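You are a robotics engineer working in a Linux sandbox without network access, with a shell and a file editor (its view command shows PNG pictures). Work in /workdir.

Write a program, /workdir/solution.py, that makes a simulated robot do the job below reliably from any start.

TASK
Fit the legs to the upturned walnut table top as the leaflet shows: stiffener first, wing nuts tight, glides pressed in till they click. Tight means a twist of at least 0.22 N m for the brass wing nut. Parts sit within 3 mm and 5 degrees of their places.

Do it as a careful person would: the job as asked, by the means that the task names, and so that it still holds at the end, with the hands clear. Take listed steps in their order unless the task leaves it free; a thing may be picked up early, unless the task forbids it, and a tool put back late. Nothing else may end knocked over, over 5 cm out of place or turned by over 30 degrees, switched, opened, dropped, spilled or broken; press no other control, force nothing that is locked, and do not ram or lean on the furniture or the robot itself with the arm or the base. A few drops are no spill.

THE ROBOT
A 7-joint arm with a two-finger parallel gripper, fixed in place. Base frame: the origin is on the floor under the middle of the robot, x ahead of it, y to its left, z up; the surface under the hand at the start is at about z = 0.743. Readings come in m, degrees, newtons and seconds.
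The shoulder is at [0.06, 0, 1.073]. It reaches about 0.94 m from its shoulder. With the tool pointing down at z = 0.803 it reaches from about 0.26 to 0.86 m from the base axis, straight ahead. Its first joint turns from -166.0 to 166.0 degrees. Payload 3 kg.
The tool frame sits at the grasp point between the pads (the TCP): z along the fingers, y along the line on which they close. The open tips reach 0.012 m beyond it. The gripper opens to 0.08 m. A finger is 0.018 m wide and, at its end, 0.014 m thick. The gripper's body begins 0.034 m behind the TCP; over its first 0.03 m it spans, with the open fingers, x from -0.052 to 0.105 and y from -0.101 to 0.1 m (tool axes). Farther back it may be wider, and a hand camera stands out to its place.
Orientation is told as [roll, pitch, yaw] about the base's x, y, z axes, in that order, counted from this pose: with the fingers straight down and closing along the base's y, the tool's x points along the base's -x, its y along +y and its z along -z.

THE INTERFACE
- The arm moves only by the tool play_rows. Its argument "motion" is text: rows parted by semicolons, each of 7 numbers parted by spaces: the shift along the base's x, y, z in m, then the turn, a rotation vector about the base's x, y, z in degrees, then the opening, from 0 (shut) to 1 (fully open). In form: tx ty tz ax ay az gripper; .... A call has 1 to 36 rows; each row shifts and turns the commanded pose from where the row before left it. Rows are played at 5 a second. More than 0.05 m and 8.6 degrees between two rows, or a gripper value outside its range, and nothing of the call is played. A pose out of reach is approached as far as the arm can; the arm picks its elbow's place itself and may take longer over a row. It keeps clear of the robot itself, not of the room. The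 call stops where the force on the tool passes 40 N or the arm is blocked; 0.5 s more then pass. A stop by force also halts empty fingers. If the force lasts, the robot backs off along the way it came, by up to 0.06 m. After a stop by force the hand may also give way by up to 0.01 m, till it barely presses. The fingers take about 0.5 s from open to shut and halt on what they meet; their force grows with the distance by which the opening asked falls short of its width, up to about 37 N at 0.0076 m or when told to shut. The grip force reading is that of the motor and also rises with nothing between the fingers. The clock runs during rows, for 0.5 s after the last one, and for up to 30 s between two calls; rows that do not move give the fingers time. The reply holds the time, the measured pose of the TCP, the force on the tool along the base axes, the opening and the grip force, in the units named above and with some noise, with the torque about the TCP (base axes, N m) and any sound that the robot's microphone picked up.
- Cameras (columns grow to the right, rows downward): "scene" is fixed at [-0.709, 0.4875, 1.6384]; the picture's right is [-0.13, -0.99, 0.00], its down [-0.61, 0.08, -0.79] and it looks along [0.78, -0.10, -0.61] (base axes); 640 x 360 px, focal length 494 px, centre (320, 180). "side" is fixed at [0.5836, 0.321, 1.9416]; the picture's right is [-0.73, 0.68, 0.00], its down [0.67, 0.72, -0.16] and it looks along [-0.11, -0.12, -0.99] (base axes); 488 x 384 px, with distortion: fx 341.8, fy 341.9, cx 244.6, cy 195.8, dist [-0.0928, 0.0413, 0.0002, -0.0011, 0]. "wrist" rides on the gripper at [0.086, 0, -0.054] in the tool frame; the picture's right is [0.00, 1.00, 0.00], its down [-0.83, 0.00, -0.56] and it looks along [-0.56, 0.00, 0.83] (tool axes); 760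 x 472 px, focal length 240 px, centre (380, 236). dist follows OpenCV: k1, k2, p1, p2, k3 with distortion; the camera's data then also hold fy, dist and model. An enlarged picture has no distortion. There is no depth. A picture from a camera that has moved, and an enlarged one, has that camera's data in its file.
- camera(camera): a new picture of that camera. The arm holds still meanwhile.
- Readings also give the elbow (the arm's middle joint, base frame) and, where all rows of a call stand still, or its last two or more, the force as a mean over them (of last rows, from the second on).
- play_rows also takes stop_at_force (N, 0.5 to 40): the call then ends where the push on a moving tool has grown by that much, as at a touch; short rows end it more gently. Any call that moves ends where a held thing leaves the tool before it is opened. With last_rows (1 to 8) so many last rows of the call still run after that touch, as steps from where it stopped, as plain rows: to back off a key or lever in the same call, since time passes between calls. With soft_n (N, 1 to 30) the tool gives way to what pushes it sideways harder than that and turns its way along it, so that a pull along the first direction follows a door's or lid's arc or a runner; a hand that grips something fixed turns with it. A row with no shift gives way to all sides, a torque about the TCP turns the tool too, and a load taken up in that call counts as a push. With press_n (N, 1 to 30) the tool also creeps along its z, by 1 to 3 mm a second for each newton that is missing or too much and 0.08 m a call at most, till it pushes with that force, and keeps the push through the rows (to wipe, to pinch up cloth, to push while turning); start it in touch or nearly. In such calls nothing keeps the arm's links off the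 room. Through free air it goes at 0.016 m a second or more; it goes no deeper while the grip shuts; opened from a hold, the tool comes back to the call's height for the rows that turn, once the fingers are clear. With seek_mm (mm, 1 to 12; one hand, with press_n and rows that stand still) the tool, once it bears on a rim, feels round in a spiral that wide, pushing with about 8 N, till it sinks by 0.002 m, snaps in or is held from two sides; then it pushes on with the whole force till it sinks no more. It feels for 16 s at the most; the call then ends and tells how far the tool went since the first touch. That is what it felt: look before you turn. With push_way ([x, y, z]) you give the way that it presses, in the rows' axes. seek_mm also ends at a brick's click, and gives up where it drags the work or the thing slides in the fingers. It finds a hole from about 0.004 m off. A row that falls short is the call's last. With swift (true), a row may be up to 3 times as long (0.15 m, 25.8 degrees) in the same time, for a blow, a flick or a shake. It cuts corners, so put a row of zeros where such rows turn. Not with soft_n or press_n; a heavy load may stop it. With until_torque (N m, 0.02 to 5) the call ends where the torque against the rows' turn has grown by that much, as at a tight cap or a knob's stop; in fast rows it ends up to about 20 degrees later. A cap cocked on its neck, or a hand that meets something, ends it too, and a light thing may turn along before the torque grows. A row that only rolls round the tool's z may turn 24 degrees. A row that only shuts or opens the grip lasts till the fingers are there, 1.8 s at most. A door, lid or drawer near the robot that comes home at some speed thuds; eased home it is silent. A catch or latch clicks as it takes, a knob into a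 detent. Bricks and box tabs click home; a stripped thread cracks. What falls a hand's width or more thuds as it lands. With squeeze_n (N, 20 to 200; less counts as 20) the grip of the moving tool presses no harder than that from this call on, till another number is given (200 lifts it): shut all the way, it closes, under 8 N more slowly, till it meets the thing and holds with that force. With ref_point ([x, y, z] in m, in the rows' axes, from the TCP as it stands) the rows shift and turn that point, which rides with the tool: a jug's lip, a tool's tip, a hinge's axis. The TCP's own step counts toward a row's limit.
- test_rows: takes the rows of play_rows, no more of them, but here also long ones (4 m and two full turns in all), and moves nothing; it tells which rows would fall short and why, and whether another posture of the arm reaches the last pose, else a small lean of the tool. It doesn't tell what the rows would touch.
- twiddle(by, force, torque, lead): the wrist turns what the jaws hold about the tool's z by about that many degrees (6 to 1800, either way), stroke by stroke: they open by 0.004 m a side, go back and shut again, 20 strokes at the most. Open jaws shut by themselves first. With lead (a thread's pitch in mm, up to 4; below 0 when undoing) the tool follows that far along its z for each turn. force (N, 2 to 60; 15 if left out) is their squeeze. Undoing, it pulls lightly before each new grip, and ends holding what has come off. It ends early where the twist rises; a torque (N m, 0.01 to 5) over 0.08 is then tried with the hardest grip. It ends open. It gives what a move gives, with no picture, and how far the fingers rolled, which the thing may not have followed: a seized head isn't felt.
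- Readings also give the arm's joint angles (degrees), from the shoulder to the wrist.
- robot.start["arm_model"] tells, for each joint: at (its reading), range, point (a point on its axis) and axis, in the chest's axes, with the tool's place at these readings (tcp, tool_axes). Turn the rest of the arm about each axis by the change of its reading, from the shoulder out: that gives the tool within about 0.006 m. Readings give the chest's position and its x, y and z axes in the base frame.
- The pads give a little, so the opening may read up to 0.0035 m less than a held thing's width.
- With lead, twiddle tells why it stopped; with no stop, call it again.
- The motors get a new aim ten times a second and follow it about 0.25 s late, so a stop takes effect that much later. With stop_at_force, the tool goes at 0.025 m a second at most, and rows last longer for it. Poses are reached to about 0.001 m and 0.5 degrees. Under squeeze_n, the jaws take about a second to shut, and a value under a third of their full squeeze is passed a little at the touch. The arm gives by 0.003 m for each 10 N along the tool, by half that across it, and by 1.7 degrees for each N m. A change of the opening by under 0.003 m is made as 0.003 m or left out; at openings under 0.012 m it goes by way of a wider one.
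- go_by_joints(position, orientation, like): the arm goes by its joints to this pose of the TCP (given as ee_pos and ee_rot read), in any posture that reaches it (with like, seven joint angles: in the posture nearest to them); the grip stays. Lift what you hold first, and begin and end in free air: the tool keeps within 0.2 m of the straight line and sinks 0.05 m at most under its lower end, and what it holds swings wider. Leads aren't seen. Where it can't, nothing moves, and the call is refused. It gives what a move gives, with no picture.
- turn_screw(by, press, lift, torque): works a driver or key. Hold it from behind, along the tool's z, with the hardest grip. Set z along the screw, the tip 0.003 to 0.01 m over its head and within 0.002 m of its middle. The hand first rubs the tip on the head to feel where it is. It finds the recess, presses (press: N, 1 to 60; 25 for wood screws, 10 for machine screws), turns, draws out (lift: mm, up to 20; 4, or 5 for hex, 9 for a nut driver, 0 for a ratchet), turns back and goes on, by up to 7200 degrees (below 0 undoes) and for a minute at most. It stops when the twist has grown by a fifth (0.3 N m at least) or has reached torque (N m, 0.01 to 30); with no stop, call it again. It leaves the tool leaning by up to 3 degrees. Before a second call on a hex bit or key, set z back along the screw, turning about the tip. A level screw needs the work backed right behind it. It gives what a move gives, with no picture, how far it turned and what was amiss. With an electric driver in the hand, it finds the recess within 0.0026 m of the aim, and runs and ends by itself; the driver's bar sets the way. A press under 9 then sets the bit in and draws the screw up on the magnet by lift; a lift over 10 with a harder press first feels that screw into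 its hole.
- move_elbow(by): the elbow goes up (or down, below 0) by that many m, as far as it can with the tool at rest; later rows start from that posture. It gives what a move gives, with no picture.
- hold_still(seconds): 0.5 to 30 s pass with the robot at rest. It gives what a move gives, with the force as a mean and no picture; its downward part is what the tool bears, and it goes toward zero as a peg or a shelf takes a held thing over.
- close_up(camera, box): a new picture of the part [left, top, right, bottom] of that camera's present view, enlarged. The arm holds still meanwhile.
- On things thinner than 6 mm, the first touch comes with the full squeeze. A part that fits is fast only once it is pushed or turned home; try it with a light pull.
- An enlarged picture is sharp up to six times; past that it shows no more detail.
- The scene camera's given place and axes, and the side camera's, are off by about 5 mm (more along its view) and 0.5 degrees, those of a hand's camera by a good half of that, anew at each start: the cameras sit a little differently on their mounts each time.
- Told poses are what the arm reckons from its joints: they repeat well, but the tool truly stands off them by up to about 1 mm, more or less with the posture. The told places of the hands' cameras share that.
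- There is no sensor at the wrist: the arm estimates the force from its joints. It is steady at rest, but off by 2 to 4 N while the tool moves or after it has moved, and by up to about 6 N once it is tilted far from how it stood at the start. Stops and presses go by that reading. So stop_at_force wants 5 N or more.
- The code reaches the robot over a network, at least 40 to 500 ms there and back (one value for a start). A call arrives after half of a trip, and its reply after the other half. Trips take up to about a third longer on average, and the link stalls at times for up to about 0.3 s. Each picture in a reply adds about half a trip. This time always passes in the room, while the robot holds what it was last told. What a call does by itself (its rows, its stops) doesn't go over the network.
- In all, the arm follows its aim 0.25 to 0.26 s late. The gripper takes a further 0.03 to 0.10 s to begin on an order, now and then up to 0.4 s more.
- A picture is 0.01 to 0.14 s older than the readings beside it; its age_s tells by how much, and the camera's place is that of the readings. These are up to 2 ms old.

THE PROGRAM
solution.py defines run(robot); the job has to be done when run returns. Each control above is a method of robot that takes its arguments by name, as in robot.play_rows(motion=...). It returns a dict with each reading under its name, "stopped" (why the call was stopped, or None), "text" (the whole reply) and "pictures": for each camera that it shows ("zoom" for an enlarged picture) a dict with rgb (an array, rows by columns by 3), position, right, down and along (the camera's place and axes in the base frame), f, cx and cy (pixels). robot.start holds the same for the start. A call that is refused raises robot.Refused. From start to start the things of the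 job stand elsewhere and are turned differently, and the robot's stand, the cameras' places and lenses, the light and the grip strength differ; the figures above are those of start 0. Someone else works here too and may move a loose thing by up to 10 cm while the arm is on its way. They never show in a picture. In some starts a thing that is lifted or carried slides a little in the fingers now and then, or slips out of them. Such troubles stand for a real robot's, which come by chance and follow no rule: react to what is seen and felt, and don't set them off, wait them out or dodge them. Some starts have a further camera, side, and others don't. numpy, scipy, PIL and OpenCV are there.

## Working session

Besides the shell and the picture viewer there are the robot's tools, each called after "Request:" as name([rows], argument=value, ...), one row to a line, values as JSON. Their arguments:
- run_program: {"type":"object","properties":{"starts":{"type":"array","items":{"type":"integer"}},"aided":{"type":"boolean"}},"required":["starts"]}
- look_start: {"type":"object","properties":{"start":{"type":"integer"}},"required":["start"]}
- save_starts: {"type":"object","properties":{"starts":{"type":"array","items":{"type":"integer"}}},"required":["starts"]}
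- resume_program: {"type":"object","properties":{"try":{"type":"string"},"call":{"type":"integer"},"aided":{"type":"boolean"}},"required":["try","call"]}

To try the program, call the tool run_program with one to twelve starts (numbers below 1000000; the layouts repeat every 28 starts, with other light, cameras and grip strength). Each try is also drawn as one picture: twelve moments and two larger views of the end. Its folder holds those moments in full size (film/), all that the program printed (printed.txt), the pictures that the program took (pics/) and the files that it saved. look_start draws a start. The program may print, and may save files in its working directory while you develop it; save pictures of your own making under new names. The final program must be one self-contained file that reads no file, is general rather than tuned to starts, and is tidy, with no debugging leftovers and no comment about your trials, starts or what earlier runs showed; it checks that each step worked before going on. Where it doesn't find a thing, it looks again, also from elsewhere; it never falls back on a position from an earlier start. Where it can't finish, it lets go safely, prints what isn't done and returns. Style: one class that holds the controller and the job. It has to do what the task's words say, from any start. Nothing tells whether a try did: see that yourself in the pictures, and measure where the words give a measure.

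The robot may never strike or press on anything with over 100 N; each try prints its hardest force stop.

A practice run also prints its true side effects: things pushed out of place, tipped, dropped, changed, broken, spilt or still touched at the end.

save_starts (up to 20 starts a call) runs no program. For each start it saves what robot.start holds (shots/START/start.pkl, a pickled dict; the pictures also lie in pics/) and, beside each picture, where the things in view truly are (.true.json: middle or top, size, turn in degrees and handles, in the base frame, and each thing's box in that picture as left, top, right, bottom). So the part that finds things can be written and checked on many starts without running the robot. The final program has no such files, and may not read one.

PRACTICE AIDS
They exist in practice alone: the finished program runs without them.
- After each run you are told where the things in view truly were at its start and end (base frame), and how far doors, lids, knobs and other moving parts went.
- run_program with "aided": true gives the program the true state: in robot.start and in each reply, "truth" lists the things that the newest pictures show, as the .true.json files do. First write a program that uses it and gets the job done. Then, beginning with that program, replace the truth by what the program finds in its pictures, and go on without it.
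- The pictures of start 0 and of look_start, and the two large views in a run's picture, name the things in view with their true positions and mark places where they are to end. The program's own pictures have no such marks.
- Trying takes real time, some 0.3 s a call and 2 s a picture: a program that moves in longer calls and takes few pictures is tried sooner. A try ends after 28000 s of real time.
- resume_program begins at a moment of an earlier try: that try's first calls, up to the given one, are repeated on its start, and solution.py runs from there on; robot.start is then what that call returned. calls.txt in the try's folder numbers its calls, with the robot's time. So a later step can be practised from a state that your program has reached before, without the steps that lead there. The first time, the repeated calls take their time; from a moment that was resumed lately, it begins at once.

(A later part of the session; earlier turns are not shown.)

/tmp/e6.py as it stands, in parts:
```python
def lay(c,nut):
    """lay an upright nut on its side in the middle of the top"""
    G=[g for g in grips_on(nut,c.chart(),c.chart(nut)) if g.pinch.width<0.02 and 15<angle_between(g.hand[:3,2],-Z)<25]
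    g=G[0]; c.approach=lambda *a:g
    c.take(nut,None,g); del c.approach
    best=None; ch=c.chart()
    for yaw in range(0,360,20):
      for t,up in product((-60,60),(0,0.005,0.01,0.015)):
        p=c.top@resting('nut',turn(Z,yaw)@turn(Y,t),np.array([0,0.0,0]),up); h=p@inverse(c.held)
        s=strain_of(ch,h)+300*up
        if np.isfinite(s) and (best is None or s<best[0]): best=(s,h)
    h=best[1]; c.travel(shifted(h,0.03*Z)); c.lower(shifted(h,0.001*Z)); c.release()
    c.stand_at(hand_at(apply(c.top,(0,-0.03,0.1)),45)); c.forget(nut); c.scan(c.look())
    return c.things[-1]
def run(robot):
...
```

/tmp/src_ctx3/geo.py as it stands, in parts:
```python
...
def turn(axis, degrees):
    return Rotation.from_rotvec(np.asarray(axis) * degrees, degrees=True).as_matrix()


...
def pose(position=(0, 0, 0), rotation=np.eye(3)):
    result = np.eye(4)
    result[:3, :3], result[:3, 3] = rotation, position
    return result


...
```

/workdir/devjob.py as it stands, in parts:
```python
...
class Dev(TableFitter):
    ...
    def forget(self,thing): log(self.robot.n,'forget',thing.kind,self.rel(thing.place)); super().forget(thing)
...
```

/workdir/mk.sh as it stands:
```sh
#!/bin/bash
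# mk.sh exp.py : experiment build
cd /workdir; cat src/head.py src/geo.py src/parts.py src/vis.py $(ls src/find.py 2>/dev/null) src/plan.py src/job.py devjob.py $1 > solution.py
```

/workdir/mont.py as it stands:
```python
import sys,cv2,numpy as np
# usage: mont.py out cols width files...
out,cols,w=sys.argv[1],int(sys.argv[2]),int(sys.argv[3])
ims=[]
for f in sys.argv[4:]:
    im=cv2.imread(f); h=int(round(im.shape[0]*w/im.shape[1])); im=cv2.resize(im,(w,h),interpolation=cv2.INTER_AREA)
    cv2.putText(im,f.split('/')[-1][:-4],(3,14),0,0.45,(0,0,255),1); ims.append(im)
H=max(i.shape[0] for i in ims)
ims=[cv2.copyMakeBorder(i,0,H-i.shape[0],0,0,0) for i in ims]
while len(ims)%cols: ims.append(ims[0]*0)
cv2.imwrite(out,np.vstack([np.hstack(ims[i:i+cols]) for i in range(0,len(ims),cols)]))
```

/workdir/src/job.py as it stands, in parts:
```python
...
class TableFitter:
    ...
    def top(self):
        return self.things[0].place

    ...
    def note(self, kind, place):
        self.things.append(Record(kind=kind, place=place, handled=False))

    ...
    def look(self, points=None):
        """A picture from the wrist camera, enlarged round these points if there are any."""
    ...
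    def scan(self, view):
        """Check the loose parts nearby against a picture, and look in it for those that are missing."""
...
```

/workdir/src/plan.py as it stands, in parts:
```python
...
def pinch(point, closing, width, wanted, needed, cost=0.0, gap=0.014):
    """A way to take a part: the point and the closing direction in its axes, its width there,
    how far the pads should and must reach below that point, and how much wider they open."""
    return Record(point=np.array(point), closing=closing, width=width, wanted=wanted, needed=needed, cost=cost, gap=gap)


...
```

```bash
cd /workdir && grep -v "test every" runs/038_start3/log.txt | sed 's/ | 2nd.*//' | cut -c1-130 | head -70; ls runs/038_start3/dbg | grep "_[abcd].jpg"
```

```text
298 unwind [ -9.8  19.9  32.4 137.1 -10.2  19.2 -29.7] [ 40.8 -28.   -0.1 151.7   0.4  56.2  -4.4]
301    refind nut OK [ 391.  -141.1  -31. ] yaw 145 tilt 0.3 sup 0.86 shown 1.00 ovl 0.96
301 >> take nut t=7
308   shut pos [579.7 -71.4 755.5] F [-0.68  0.19  1.66] Tz 0.22 w 0.015  
317 forget nut [-7.5  5.1 26.5] yaw 140 tilt 59.7
319    scan nut OK [-13.1   9.6   0.3] yaw 141 tilt 0.7 sup 0.93 shown 1.00 ovl 0.96
320    refind nut OK [-13.    9.7   0.2] yaw 141 tilt 0.9 sup 0.95 shown 1.00 ovl 0.96
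LYING [-13.    9.7   0.2] yaw 141 tilt 0.9 [-0.02  0.    1.  ]
323   lower off [ 0.36  0.14  1.3   0.03 -0.3   0.11] F [-0.8  0.2  3.8]
323 down pos [400.9 320.5 783. ] F [-0.8  0.2  3.8] Tz 0.05 w 0.052  
326 shut pos [401.  320.6 783. ] F [-0.58  0.65  4.06] Tz 0.08 w 0.0371  
328 up pos [400.6 320.4 801.6] F [-1.2  1.5 -1.7] Tz -0.16 w 0.0371  
331 moved pos [450.5 320.4 883.9] F [-3.13 -0.42  1.29] Tz -0.09 w 0.0371  
336 forget nut [-13.    9.7   0.2] yaw 141 tilt 0.9
338    scan nut OK [ 45.7 -90.4   0.4] yaw 142 tilt 0.2 sup 0.93 shown 1.00 ovl 0.97
341    refind nut OK [391.1  76.  -30.9] yaw 154 tilt 0.2 sup 0.89 shown 1.00 ovl 0.97
341 >> take nut t=53
348   shut pos [732.6  82.9 756.1] F [-1.69 -0.29  2.24] Tz 0.2 w 0.0146  
357 forget nut [-7.   6.  26.1] yaw 140 tilt 60.2
359    scan nut OK [-10.4  10.8   0.1] yaw 145 tilt 0.3 sup 0.92 shown 1.00 ovl 0.96
360    refind nut OK [-10.4  10.9   0. ] yaw 145 tilt 0.3 sup 0.94 shown 1.00 ovl 0.95
LYING [-10.4  10.9   0. ] yaw 145 tilt 0.3 [-0.01  0.    1.  ]
363 STOP pos [403.3 319.5 788.7] F [-1.3 -0.3  3.5] Tz -0.05 w 0.0517 stopped in row 32: the force on the tool changed by as much 
363   lower off [ 0.22 -0.5   2.32 -0.21  0.06 -0.04] F [-1.3 -0.3  3.5]
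363 down pos [403.3 319.5 788.7] F [-1.3 -0.3  3.5] Tz -0.05 w 0.0517 stopped in row 32: the force on the tool changed by as much 
366 shut pos [403.3 319.5 788.7] F [-1.22 -0.56  3.69] Tz -0.06 w 0.0371  
368 up pos [403.4 319.2 808.8] F [-1.2 -0.2 -0.7] Tz -0.36 w 0.0371  
371 moved pos [452.9 320.2 888. ] F [-1.21  0.2   0.09] Tz 0.14 w 0.0371  
376 forget nut [-10.4  10.9   0. ] yaw 145 tilt 0.3
378    scan nut OK [ 49.5 110.5   0.2] yaw 145 tilt 0.0 sup 0.95 shown 1.00 ovl 0.97
381    refind nut OK [465.3  66.8 -30.9] yaw -158 tilt 0.5 sup 0.87 shown 1.00 ovl 0.96
381 >> take nut t=97
389   shut pos [778.1  23.3 755.9] F [-2.13  0.15  2.52] Tz 0.07 w 0.015  
398 forget nut [ 7.4 -5.5 11.5] yaw -40 tilt 59.9
400    scan nut NO [-5.7 10.4 12.2] yaw -1 tilt 121.8 sup 0.36 shown 1.00 ovl 0.40
401    scan nut NO [-322.7  111.4  -22.9] yaw -35 tilt 90.3 sup 0.53 shown 1.00 ovl 0.27
402    refind nut OK [ 49.4 111.1   0.3] yaw 145 tilt 0.2 sup 0.95 shown 1.00 ovl 0.96
LYING [ 49.4 111.1   0.3] yaw 145 tilt 0.2 [0. 0. 1.]
405   lower off [-0.14 -0.27  1.11  0.04 -0.2   0.23] F [-2.   0.5  4.6]
405 down pos [514.  347.  784.7] F [-2.   0.5  4.6] Tz -0.04 w 0.052  
408 shut pos [514.  346.9 784.8] F [-1.55  0.79  5.9 ] Tz -0.11 w 0.0374  
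410 up pos [514.2 346.9 804.4] F [-1.2  0.2 -1.4] Tz -0.14 w 0.0374  
413 moved pos [564.1 347.4 886.5] F [-1.17 -0.38 -0.08] Tz -0.15 w 0.0374  
418 forget nut [ 49.4 111.1   0.3] yaw 145 tilt 0.2
420    scan nut OK [-10.6 205.2 -30.6] yaw 145 tilt 0.3 sup 0.89 shown 1.00 ovl 0.97
0324_a.jpg
0327_b.jpg
0329_c.jpg
0332_d.jpg
0364_a.jpg
0367_b.jpg
0369_c.jpg
0372_d.jpg
0406_a.jpg
0409_b.jpg
0411_c.jpg
0414_d.jpg
```

```bash
cd /workdir && python3 - <<'EOF'
s=open('/tmp/e6.py').read()
s=s.replace("g.pinch.width<0.02 and","g.pinch.width>0.02 and").replace("turn(Y,t)","turn(X,t)").replace("(-60,60)","(-64,64)")
s=s.replace("c.forget(nut); c.scan(c.look())\n    return c.things[-1]","c.forget(nut); c.note('nut',c.top@pose((0,0,0.002)))\n    return c.things[-1]")
open('/tmp/e6.py','w').write(s)
EOF
./mk.sh /tmp/e6.py; python3 mont.py /tmp/a.png 2 600 runs/038_start3/dbg/0400* runs/038_start3/dbg/0409_b.jpg
```

```text
(no output)
```

View /tmp/a.png

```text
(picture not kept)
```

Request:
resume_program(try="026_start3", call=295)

```text
start 3: the program ran to its end; ended at 664 s after 116 calls; force stops 2, the hardest at 40 N; side effects: none; picture: runs/039_start3/film.png
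truly, at the start (base frame, m): steel stiffener middle [0.636, 0.063, 0.747], turned 47.0 degrees; steel leg frame middle [0.204, 0.487, 0.8], turned -46.0 degrees; steel leg frame middle [0.592, 0.127, 0.8], turned -43.0 degrees; wide washer middle [0.088, 0.477, 0.767], turned -45.0 degrees; wide washer middle [0.131, 0.52, 0.767], turned -45.0 degrees; wide washer middle [0.173, 0.562, 0.767], turned -45.0 degrees; wide washer middle [0.216, 0.604, 0.767], turned -45.0 degrees; brass wing nut middle [0.733, 0.081, 0.75], turned -71.0 degrees; white glide middle [0.386, 0.643, 0.75], turned -109.0 degrees; brass wing nut middle [0.579, -0.072, 0.75], turned 100.0 degrees; white glide middle [0.179, 0.262, 0.75], turned -158.0 degrees; brass wing nut middle [0.779, 0.022, 0.75], turned 157.0 degrees; white glide middle [0.101, 0.695, 0.75], turned 118.0 degrees; brass wing nut middle [0.806, 0.273, 0.75], turned -134.0 degrees; white glide middle [0.359, 0.728, 0.75], turned 171.0 degrees; fittings holder middle [0.132, 0.561, 0.753], turned -45.0 degrees
truly, at the end (base frame, m): steel stiffener middle [0.403, 0.304, 0.764], turned 135.0 degrees; steel leg frame middle [0.299, 0.407, 0.831], turned -45.0 degrees; steel leg frame middle [0.505, 0.2, 0.831], turned -45.0 degrees; wide washer middle [0.272, 0.379, 0.776], turned -15.0 degrees; wide washer middle [0.329, 0.435, 0.776], turned -15.0 degrees; wide washer middle [0.534, 0.229, 0.776], turned -46.0 degrees; brass wing nut middle [0.408, 0.448, 0.779], turned 55.0 degrees; white glide middle [0.386, 0.643, 0.75], turned -109.0 degrees; brass wing nut middle [0.371, 0.199, 0.778], turned -161.0 degrees; white glide middle [0.478, 0.378, 0.781], turned -113.0 degrees; brass wing nut middle [0.525, 0.319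, 0.778], turned -104.0 degrees; white glide middle [0.101, 0.695, 0.75], turned 118.0 degrees; brass wing nut middle [0.806, 0.273, 0.75], turned -134.0 degrees; white glide middle [0.359, 0.728, 0.75], turned 171.0 degrees; walnut table top middle [0.403, 0.304, 0.766], turned -45.0 degrees; leaflet middle [0.669, 0.515, 0.873], turned -36.0 degrees
```

```bash
cd /workdir && grep -v "test every" runs/039_start3/log.txt | sed 's/ | 2nd.*//' | cut -c1-130 | head -70; ls runs/039_start3/dbg | grep "_[abcd].jpg"
```

```text
298 unwind [ -9.8  19.9  32.4 137.1 -10.2  19.2 -29.7] [ 40.8 -27.8  -0.2 151.7   0.4  56.   -4.4]
301    refind nut OK [ 390.9 -141.   -31. ] yaw 145 tilt 0.3 sup 0.86 shown 1.00 ovl 0.97
301 >> take nut t=7
308   shut pos [578.2 -72.4 761.4] F [-1.71 -0.22  1.87] Tz 0.07 w 0.0374  
317 forget nut [10.1 -6.7  8. ] yaw -120 tilt 64.2
318    refind nut OK [ 0.8 -0.9 12.1] yaw -118 tilt 118.7 sup 0.90 shown 1.00 ovl 0.96
LYING [ 0.8 -0.9 12.1] yaw -118 tilt 118.7 [ 0.    0.88 -0.48]
321   lower off [ 0.3  -0.72  1.3  -0.1  -0.03  0.1 ] F [-1.8 -1.   7. ]
321 down pos [399.8 313.  783. ] F [-1.8 -1.   7. ] Tz 0.13 w 0.052  
324 shut pos [399.5 313.7 782.9] F [-2.04 -1.11  6.32] Tz -0.17 w 0.0374  
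326 up pos [399.5 313.3 801.6] F [-1.6  0.4 -1.4] Tz -0.19 w 0.0374  
329 moved pos [449.9 313.4 883.1] F [-1.88  0.44  0.04] Tz -0.05 w 0.0374  
332 STOP pos [371.2 199.1 837.6] F [-3.9  1.2  3.2] Tz -0.16 w 0.0374 stopped in row 12: the force on the tool passed its limit at
SB stopped in row 12: the force on the tool passed its limit at 40 N (the readings are from after the stop); the commanded pose is
334  pos [371.7 200.2 890.4] F [ 0.11  0.64 -2.12] Tz -0.05 w 0.0796  thud
337    refind nut OK [391.1  76.1 -30.8] yaw 154 tilt 0.1 sup 0.86 shown 1.00 ovl 0.96
337 >> take nut t=49
344   shut pos [732.7  81.  761.1] F [-1.72  1.08  2.35] Tz 0.05 w 0.0374  
353 forget nut [10.4 -6.4  8.5] yaw -120 tilt 63.8
354    refind no fits
354 forget nut [ 0. -0.  2.] yaw 0 tilt 0.0
LYING [ 0. -0.  2.] yaw 0 tilt 0.0 [ 0. -0.  1.]
357 STOP pos [401.9 304.3 788.4] F [-2.2 -1.2  2. ] Tz -0.03 w 0.052 stopped in row 34: the force on the tool changed by as much a
357   lower off [-0.41 -0.34  2.02  0.14  0.14  0.19] F [-2.2 -1.2  2. ]
357 down pos [401.9 304.3 788.4] F [-2.2 -1.2  2. ] Tz -0.03 w 0.052 stopped in row 34: the force on the tool changed by as much a
360 shut pos [401.9 304.3 788.3] F [-2.07 -0.74  0.69] Tz -0.08 w 0.0136  
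362 up pos [402.5 304.4 808. ] F [-1.6  0.7 -0.6] Tz -0.08 w 0.0136  
365 moved pos [452.5 304.7 888.5] F [-2.83  0.02 -0.32] Tz -0.06 w 0.0136  
368 STOP pos [430.9 419.9 868.1] F [-1.3 -1.3  1.7] Tz -0.05 w 0.0136 stopped in row 11: the force on the tool passed its limit at
SB stopped in row 11: the force on the tool passed its limit at 40 N (the readings are from after the stop); the commanded pose is
370  pos [431.1 419.1 917.9] F [-0.96 -0.38 -0.28] Tz -0.03 w 0.0796  thud
373    refind nut OK [465.5  66.6 -30.8] yaw -158 tilt 0.7 sup 0.89 shown 1.00 ovl 0.96
373 >> take nut t=85
380   shut pos [778.8  20.7 761.6] F [-0.93  0.07  0.41] Tz -0.06 w 0.0374  
389 forget nut [ 9.6 -6.2  8.3] yaw -120 tilt 63.9
390    refind no fits
390 forget nut [ 0. -0.  2.] yaw 0 tilt 0.0
LYING [ 0. -0.  2.] yaw 0 tilt 0.0 [ 0. -0.  1.]
393   lower off [-0.05  0.3   1.31  0.   -0.14 -0.04] F [-0.3 -0.3  4.6]
393 down pos [401.2 302.7 784.9] F [-0.3 -0.3  4.6] Tz -0.03 w 0.052  
396 shut pos [400.8 302.8 784.8] F [-0.05 -0.75  4.51] Tz -0.16 w 0.0136  
398 up pos [401.4 303.  803.3] F [-1.8  0.6 -1.1] Tz -0.25 w 0.0136  
401 moved pos [451.1 303.  885.2] F [-2.13 -0.25  0.08] Tz -0.16 w 0.0136  
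406 forget nut [ 0. -0.  2.] yaw 0 tilt 0.0
408    refind glide OK [-252.4  228.9  -30.4] yaw 45 tilt 0.6 sup 0.68 shown 1.00 ovl 0.39
409    scan nut NO [84.8 90.5  8.1] yaw -74 tilt 90.1 sup 0.32 shown 1.00 ovl 0.49
410    scan nut OK [-108.4  104.     8.5] yaw 100 tilt 90.7 sup 0.85 shown 1.00 ovl 0.90
411    scan nut OK [ 83.8 101.5  12.8] yaw -60 tilt 120.5 sup 0.90 shown 1.00 ovl 0.95
0322_a.jpg
0325_b.jpg
0327_c.jpg
0330_d.jpg
0358_a.jpg
0361_b.jpg
0363_c.jpg
0366_d.jpg
0394_a.jpg
0397_b.jpg
0399_c.jpg
0402_d.jpg
```

```bash
cd /workdir; ls; wc -l src/*.py; cat final.sh mk.sh
```

```text
dev.py
devjob.py
final.sh
layouts.pkl
lg.sh
log.txt
mk.sh
mont.py
pics
runs
shots
solution.py
src
start0
  169 src/find.py
  195 src/geo.py
    8 src/head.py
  755 src/job.py
  110 src/parts.py
  328 src/plan.py
   92 src/vis.py
 1657 total
#!/bin/bash
# final, self-contained build
cd /workdir
{ cat src/head.py src/geo.py src/parts.py src/vis.py src/find.py src/plan.py src/job.py; printf '\n\ndef run(robot):\n    TableFitter(robot).work()\n'; } > solution.py
#!/bin/bash
# mk.sh exp.py : experiment build
cd /workdir; cat src/head.py src/geo.py src/parts.py src/vis.py $(ls src/find.py 2>/dev/null) src/plan.py src/job.py devjob.py $1 > solution.py
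```

```bash
cd /workdir; cat src/head.py src/geo.py src/parts.py
```

```text
from itertools import groupby, product
from types import SimpleNamespace as Record

import cv2
import numpy as np
from scipy.spatial import ConvexHull
from scipy.spatial.transform import Rotation

# ---------------------------------------------------------------- poses

X, Y, Z = np.eye(3)
FINGERS_DOWN = np.diag([-1.0, 1.0, -1.0])


def unit(vector):
    return vector / (np.linalg.norm(vector, axis=-1, keepdims=True) + 1e-12)


def wrap(degrees, period=360.0):
    return (degrees + period / 2) % period - period / 2


def turn(axis, degrees):
    return Rotation.from_rotvec(np.asarray(axis) * degrees, degrees=True).as_matrix()


def turn_vector(rotation):
    return Rotation.from_matrix(rotation).as_rotvec(degrees=True)


def pose(position=(0, 0, 0), rotation=np.eye(3)):
    result = np.eye(4)
    result[:3, :3], result[:3, 3] = rotation, position
    return result


def level(position, yaw):
    return pose(position, turn(Z, yaw))


def inverse(place):
    return pose(-place[:3, :3].T @ place[:3, 3], place[:3, :3].T)


def apply(place, points):
    return np.asarray(points) @ place[:3, :3].T + place[:3, 3]


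def shifted(place, shift):
    return pose(place[:3, 3] + shift, place[:3, :3])


def nudged(place, change):
    """The pose moved by change[:3] and turned by change[3:] (degrees) about its own origin."""
    return pose(place[:3, 3] + change[:3], turn(change[3:], 1.0) @ place[:3, :3])


def change_between(start, end):
    return np.r_[end[:3, 3] - start[:3, 3], turn_vector(end[:3, :3] @ start[:3, :3].T)]


def heading(vector):
    return np.degrees(np.arctan2(vector[1], vector[0]))


def toward(degrees):
    return np.array([np.cos(np.radians(degrees)), np.sin(np.radians(degrees)), 0.0])


def angle_between(first, second):
    return np.degrees(np.arccos(np.clip(unit(first) @ unit(second), -1, 1)))


def aligning(source, target):
    """The least rotation that takes one direction into another."""
    return turn(unit(np.cross(source, target)), angle_between(source, target))


# ---------------------------------------------------------------- shapes
# A shape has edge samples (point, tangent, normals of the two faces that meet there),
# round walls (x, y, radius, low, high) whose outline depends on the eye, and convex
# solids (corners, planes and whether parts may lie on them) that hide what is behind them.

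def shape(edges=(), walls=(), solids=()):
    return Record(edges=np.array(edges, float).reshape(-1, 4, 3), walls=list(walls), solids=list(solids))


def joined(*shapes):
    return shape(np.concatenate([part.edges for part in shapes]),
                 [wall for part in shapes for wall in part.walls],
                 [solid for part in shapes for solid in part.solids])


def solid_of(corners, bears=False):
    return Record(corners=corners, planes=np.unique(ConvexHull(corners).equations.round(7), axis=0), bears=bears)


def box(low, high, bears=False):
    return solid_of(corners_of(low, high), bears)


def placed(place, solids):
    return [Record(corners=apply(place, solid.corners), planes=solid.planes @ inverse(place), bears=solid.bears)
            for solid in solids]


def skin_of(hulls, spacing):
    """Points all over the surfaces of convex bodies, each given by its corners."""
    points = []
    for corners in hulls:
        for first, second, third in corners[ConvexHull(corners).simplices]:
            longest = np.linalg.norm([second - first, third - second, first - third], axis=1).max()
            shares = np.linspace(0, 1, int(longest / spacing) + 2)
            out, across = (values.reshape(-1, 1) for values in np.meshgrid(shares, shares))
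            points.append(first + out * (second - first + across * (third - second)))
    points = np.vstack([*hulls, *points])
    return points[np.unique((points / spacing).round(), axis=0, return_index=True)[1]]


def corners_of(low, high):
    return np.array(list(product(*zip(low, high))), float)


def line(start, end, first_face, second_face, count):
    start, end = np.array(start, float), np.array(end, float)
    return shape([[start + (end - start) * share, unit(end - start), first_face, second_face]
                  for share in np.linspace(0, 1, count + 2)[1:-1]])


def ring(radius, height, first_face, second_face, at=(0, 0), count=32):
    """A circle round z; each face is given by its normal as (outward, upward)."""
    rays = [toward(angle) for angle in np.arange(count) * 360 / count]
    return shape([[ray * radius + (*at, height), np.cross(Z, ray), ray * first_face[0] + Z * first_face[1],
                   ray * second_face[0] + Z * second_face[1]] for ray in rays])


def hole(radius, height, at=(0, 0), facing=1, count=20):
    return ring(radius, height, (0, facing), (0, facing), at, count)


def drum(radius, low, high, at=(0, 0), bevel=0.0, count=32):
    """An upright cylinder with bevelled rims."""
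    steps = [(radius - bevel, low, (0, -1), (1, -1)), (radius, low + bevel, (1, -1), (1, 0)),
             (radius, high - bevel, (1, 0), (1, 1)), (radius - bevel, high, (1, 1), (0, 1))]
    if not bevel:
        steps = [(radius, low, (0, -1), (1, 0)), (radius, high, (1, 0), (0, 1))]
    rims = joined(*[ring(*step, at, count) for step in steps])
    return shape(rims.edges, [(*at, radius, low + bevel, high - bevel)], [solid_of(rims.edges[:, 0])])


def prism(outline, low, high, counts, rotation=np.eye(3)):
    """A convex outline (anticlockwise) drawn out along z; counts: samples on each side, then on each upright."""
    corners = np.column_stack([outline, np.zeros(len(outline))])
    sides = list(zip(corners, np.roll(corners, -1, axis=0)))
    faces = [unit(np.cross(end - start, Z)) for start, end in sides]
    lines = []
    for index, (start, end) in enumerate(sides):
        lines += [line(start + low * Z, end + low * Z, faces[index], -Z, counts[index]),
                  line(start + high * Z, end + high * Z, faces[index], Z, counts[index]),
                  line(start + low * Z, start + high * Z, faces[index], faces[index - 1], counts[-1])]
    solid = solid_of(np.vstack([corners + low * Z, corners + high * Z]) @ rotation.T)
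    return shape(joined(*lines).edges @ rotation.T, solids=[solid])


def block(low, high, counts):
    outline = [(low[0], low[1]), (high[0], low[1]), (high[0], high[1]), (low[0], high[1])]
    return prism(outline, low[2], high[2], [*counts[:2], *counts])


def slot(half_x, half_y, height, counts):
    corners = [(-half_x, -half_y, height), (half_x, -half_y, height), (half_x, half_y, height),
               (-half_x, half_y, height)]
    return joined(*[line(corners[i], corners[(i + 1) % 4], Z, Z, counts[i % 2]) for i in range(4)])


def samples_of(model, eye):
    """The edge samples together with the outlines of the round walls, as seen from the eye."""
    found = [model.edges]
    for x, y, radius, low, high in model.walls:
        offset = eye[:2] - (x, y)
        spread = np.degrees(np.arccos(min(1.0, radius / (np.linalg.norm(offset) + 1e-9))))
        for side in (-1, 1):
            outline = np.tile([toward(heading(offset) + side * spread) * radius + (x, y, 0), Z,
                               toward(heading(offset)), toward(heading(offset))], (5, 1, 1))
            outline[:, 0, 2] = np.linspace(low, high, 7)[1:-1]
            found.append(outline)
    return np.concatenate(found)


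def hidden(points, eye, solids, skin=0.0002):
    """Which points have one of the solids between them and the eye."""
    rays = eye - points
    result = np.zeros(len(points), bool)
    for solid in solids:
        outside = points @ solid.planes[:, :3].T + solid.planes[:, 3] + skin
        rate = rays @ solid.planes[:, :3].T
        crossing = -outside / np.where(np.abs(rate) < 1e-12, 1e-12, rate)
        enter = np.where(rate <= -1e-12, crossing, 0).max(axis=1)
        leave = np.where(rate > -1e-12, crossing, 1).min(axis=1)
        result |= np.minimum(leave, 1) > np.maximum(enter, 0)
    return result


# ---------------------------------------------------------------- the parts (m, each in its own axes)

STUDS = [np.array([x, y, 0.0]) for x in (-0.145, 0.145) for y in (-0.04, 0.04)]
BENCH, STUD_HEIGHT, TOP_HEIGHT, RIDGE_HEIGHT = 0.74, 0.020, 0.031, 0.026
PLATE, LEG_HEIGHT, LEG_SPAN = 0.004, 0.120, 0.126
BAR = [(-0.0062, 0), (0.0062, 0), (0.007, 0.0008), (0.007, 0.0132), (0.0062, 0.014), (-0.0062, 0.014),
       (-0.007, 0.0132), (-0.007, 0.0008)]
WING = [(0.006, 0.0018), (0.0135, 0.0042), (0.0194, 0.013), (0.0177, 0.0198), (0.0119, 0.0202), (0.0061, 0.0099)]


def top_shape():
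    """The walnut top, counted from its upper face, with the groove, the studs and the rim of its mat."""
    pieces = [slot(0.1522, 0.0076, 0, (60, 6)), slot(0.2, 0.1448, 0, (40, 30))]
    for stud in STUDS:
        shank = drum(0.0039, 0, STUD_HEIGHT - 0.001, stud[:2])
        pieces.append(shape(hole(0.003, STUD_HEIGHT, stud[:2]).edges, shank.walls, shank.solids))
    for side in (-1, 1):
        pieces += [shape(solids=[box((-0.21, side * 0.145, -TOP_HEIGHT), (0.21, side * 0.156, -0.028))]),
                   shape(solids=[box((side * 0.2, -0.156, -TOP_HEIGHT), (side * 0.211, 0.156, -0.028))])]
    return joined(*pieces, shape(solids=[box((-0.2, -0.145, -0.028), (0.2, 0.145, -0.001), bears=True)]))


def holder_shape():
    model = joined(block((-0.052, -0.12, 0), (0.052, 0.12, 0.018), (14, 30, 2)),
                   block((0.0235, -0.115, 0.018), (0.0325, 0.115, RIDGE_HEIGHT), (2, 24, 1)),
                   *[hole(0.004, 0.018, (-0.028, y)) for y in (-0.09, -0.03, 0.03, 0.09)])
    for solid in model.solids:
        solid.bears = True
    return model


def frame_shape():
    pieces = [block((-0.0238, -0.1278, 0), (0.0238, 0.1278, PLATE), (8, 30, 1))]
    pieces[0].solids[0].bears = True
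    slant = [(0.0973, PLATE), (0.1187, PLATE), (LEG_SPAN + 0.0107, 0.108), (LEG_SPAN - 0.0107, 0.108)]
    for side in (-1, 1):
        middle = np.array([0, side * LEG_SPAN, 0])
        pieces += [prism(slant, -0.0107, 0.0107, [3, 14, 3, 14, 3], turn(Z, 90 * side) @ turn(X, 90)),
                   block(middle + (-0.0107, -0.0107, 0.108), middle + (0.0107, 0.0107, LEG_HEIGHT), (8, 8, 2)),
                   hole(0.004, LEG_HEIGHT, middle[:2]), hole(0.005, PLATE, (0, side * 0.04))]
    return joined(*pieces)


SHAPES = {
    "top": top_shape(),
    "holder": holder_shape(),
    "leaflet": joined(prism([(-0.21, 0.006), (0.21, 0.006), (0.21, 0.303), (-0.21, 0.303)], -0.002, 0,
                            [30, 20, 30, 20, 1], turn(X, 60)), shape(solids=[box((-0.21, 0, 0), (0.21, 0.15, 0.005))])),
    "stiffener": prism(BAR, -0.1497, 0.1497, [8, 0] * 4 + [12], turn(unit(X + Y + Z), 120)),
    "frame": frame_shape(),
    "washer": joined(drum(0.012, 0, 0.002), hole(0.0043, 0.002), hole(0.0043, 0, facing=-1)),
    "nut": joined(drum(0.008, 0, 0.010), hole(0.0043, 0.010), hole(0.0043, 0, facing=-1),
                  *[prism(WING, -0.0018, 0.0018, [4] * 6 + [1], turn(Z, yaw) @ turn(X, 90)) for yaw in (0, 180)]),
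    "glide": joined(drum(0.013, 0.010, 0.021, bevel=0.0012), drum(0.0037, 0, 0.0112, bevel=0.001, count=16)),
}
CORNERS = {kind: np.vstack([solid.corners for solid in model.solids]) for kind, model in SHAPES.items()}
COUNTS = {"frame": 2, "stiffener": 1, "glide": 4, "nut": 4, "washer": 4}
SMALL = ("washer", "nut", "glide")

# The attitudes in which a part can lie on a flat surface, upright first, each with the turn after which it repeats.
RESTS = {
    "stiffener": [(np.eye(3), 180)],
    "frame": [(np.eye(3), 180)],
    "washer": [(np.eye(3), 1)],
    "nut": [(np.eye(3), 180), (turn(X, 180), 180), (turn(X, 121), 360),
            *((turn(Y, roll) @ turn(X, 90), 360) for roll in (-19, 0, 19))],
    "glide": [(np.eye(3), 1), (turn(X, 180), 1), (turn(X, 90), 360), (turn(X, 48), 360)],
}


def seats_in_order():
    """The seats as the leaflet orders them, each with its pose on the top or on the frame that fills its host."""
    def seat(kind, position, host=None):
        return Record(kind=kind, place=pose(position), host=host, part=None, done=False)

    frames = [seat("frame", (x, 0, 0)) for x in (-0.145, 0.145)]
    return [seat("stiffener", (0, 0, -0.014)), *frames,
            *(seat("washer", stud + PLATE * Z) for stud in STUDS),
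            *(seat("nut", stud + (PLATE + 0.002) * Z) for stud in STUDS),
            *(seat("glide", (0, y, LEG_HEIGHT - 0.010), frame) for frame in frames for y in (LEG_SPAN, -LEG_SPAN))]


def resting(kind, rotation, middle, height):
    """The pose of a part that lies on a surface of this height, its middle over this point."""
    corners = CORNERS[kind] @ rotation.T
    centre = (corners.min(axis=0) + corners.max(axis=0)) / 2
    return pose((*(middle - centre)[:2], height - corners[:, 2].min()), rotation)


def middle_of(thing):
    return apply(thing.place, CORNERS[thing.kind]).mean(axis=0)


def tilt_of(place):
    return angle_between(place[:3, 2], Z)


def finger_solids(width):
    """Both fingers in the tool's axes, a little enlarged but for their gripping faces."""
    pad = corners_of((-0.0098, 0.0, -0.0085), (0.0098, 0.0155, 0.013))
    shank = np.vstack([corners_of((-0.0105, 0.006, -0.006), (0.0105, 0.017, -0.005)),
                       corners_of((-0.012, 0.012, -0.046), (0.012, 0.036, -0.030))])
    return [(piece + (0, width / 2, 0)) * (1, side, 1) for piece in (pad, shank) for side in (-1, 1)]


def hand_solids(width):
    """All of the hand that the wrist camera sees."""
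    return [*map(solid_of, finger_solids(width)), box((-0.022, -0.102, -0.05), (0.022, 0.102, -0.034))]
```

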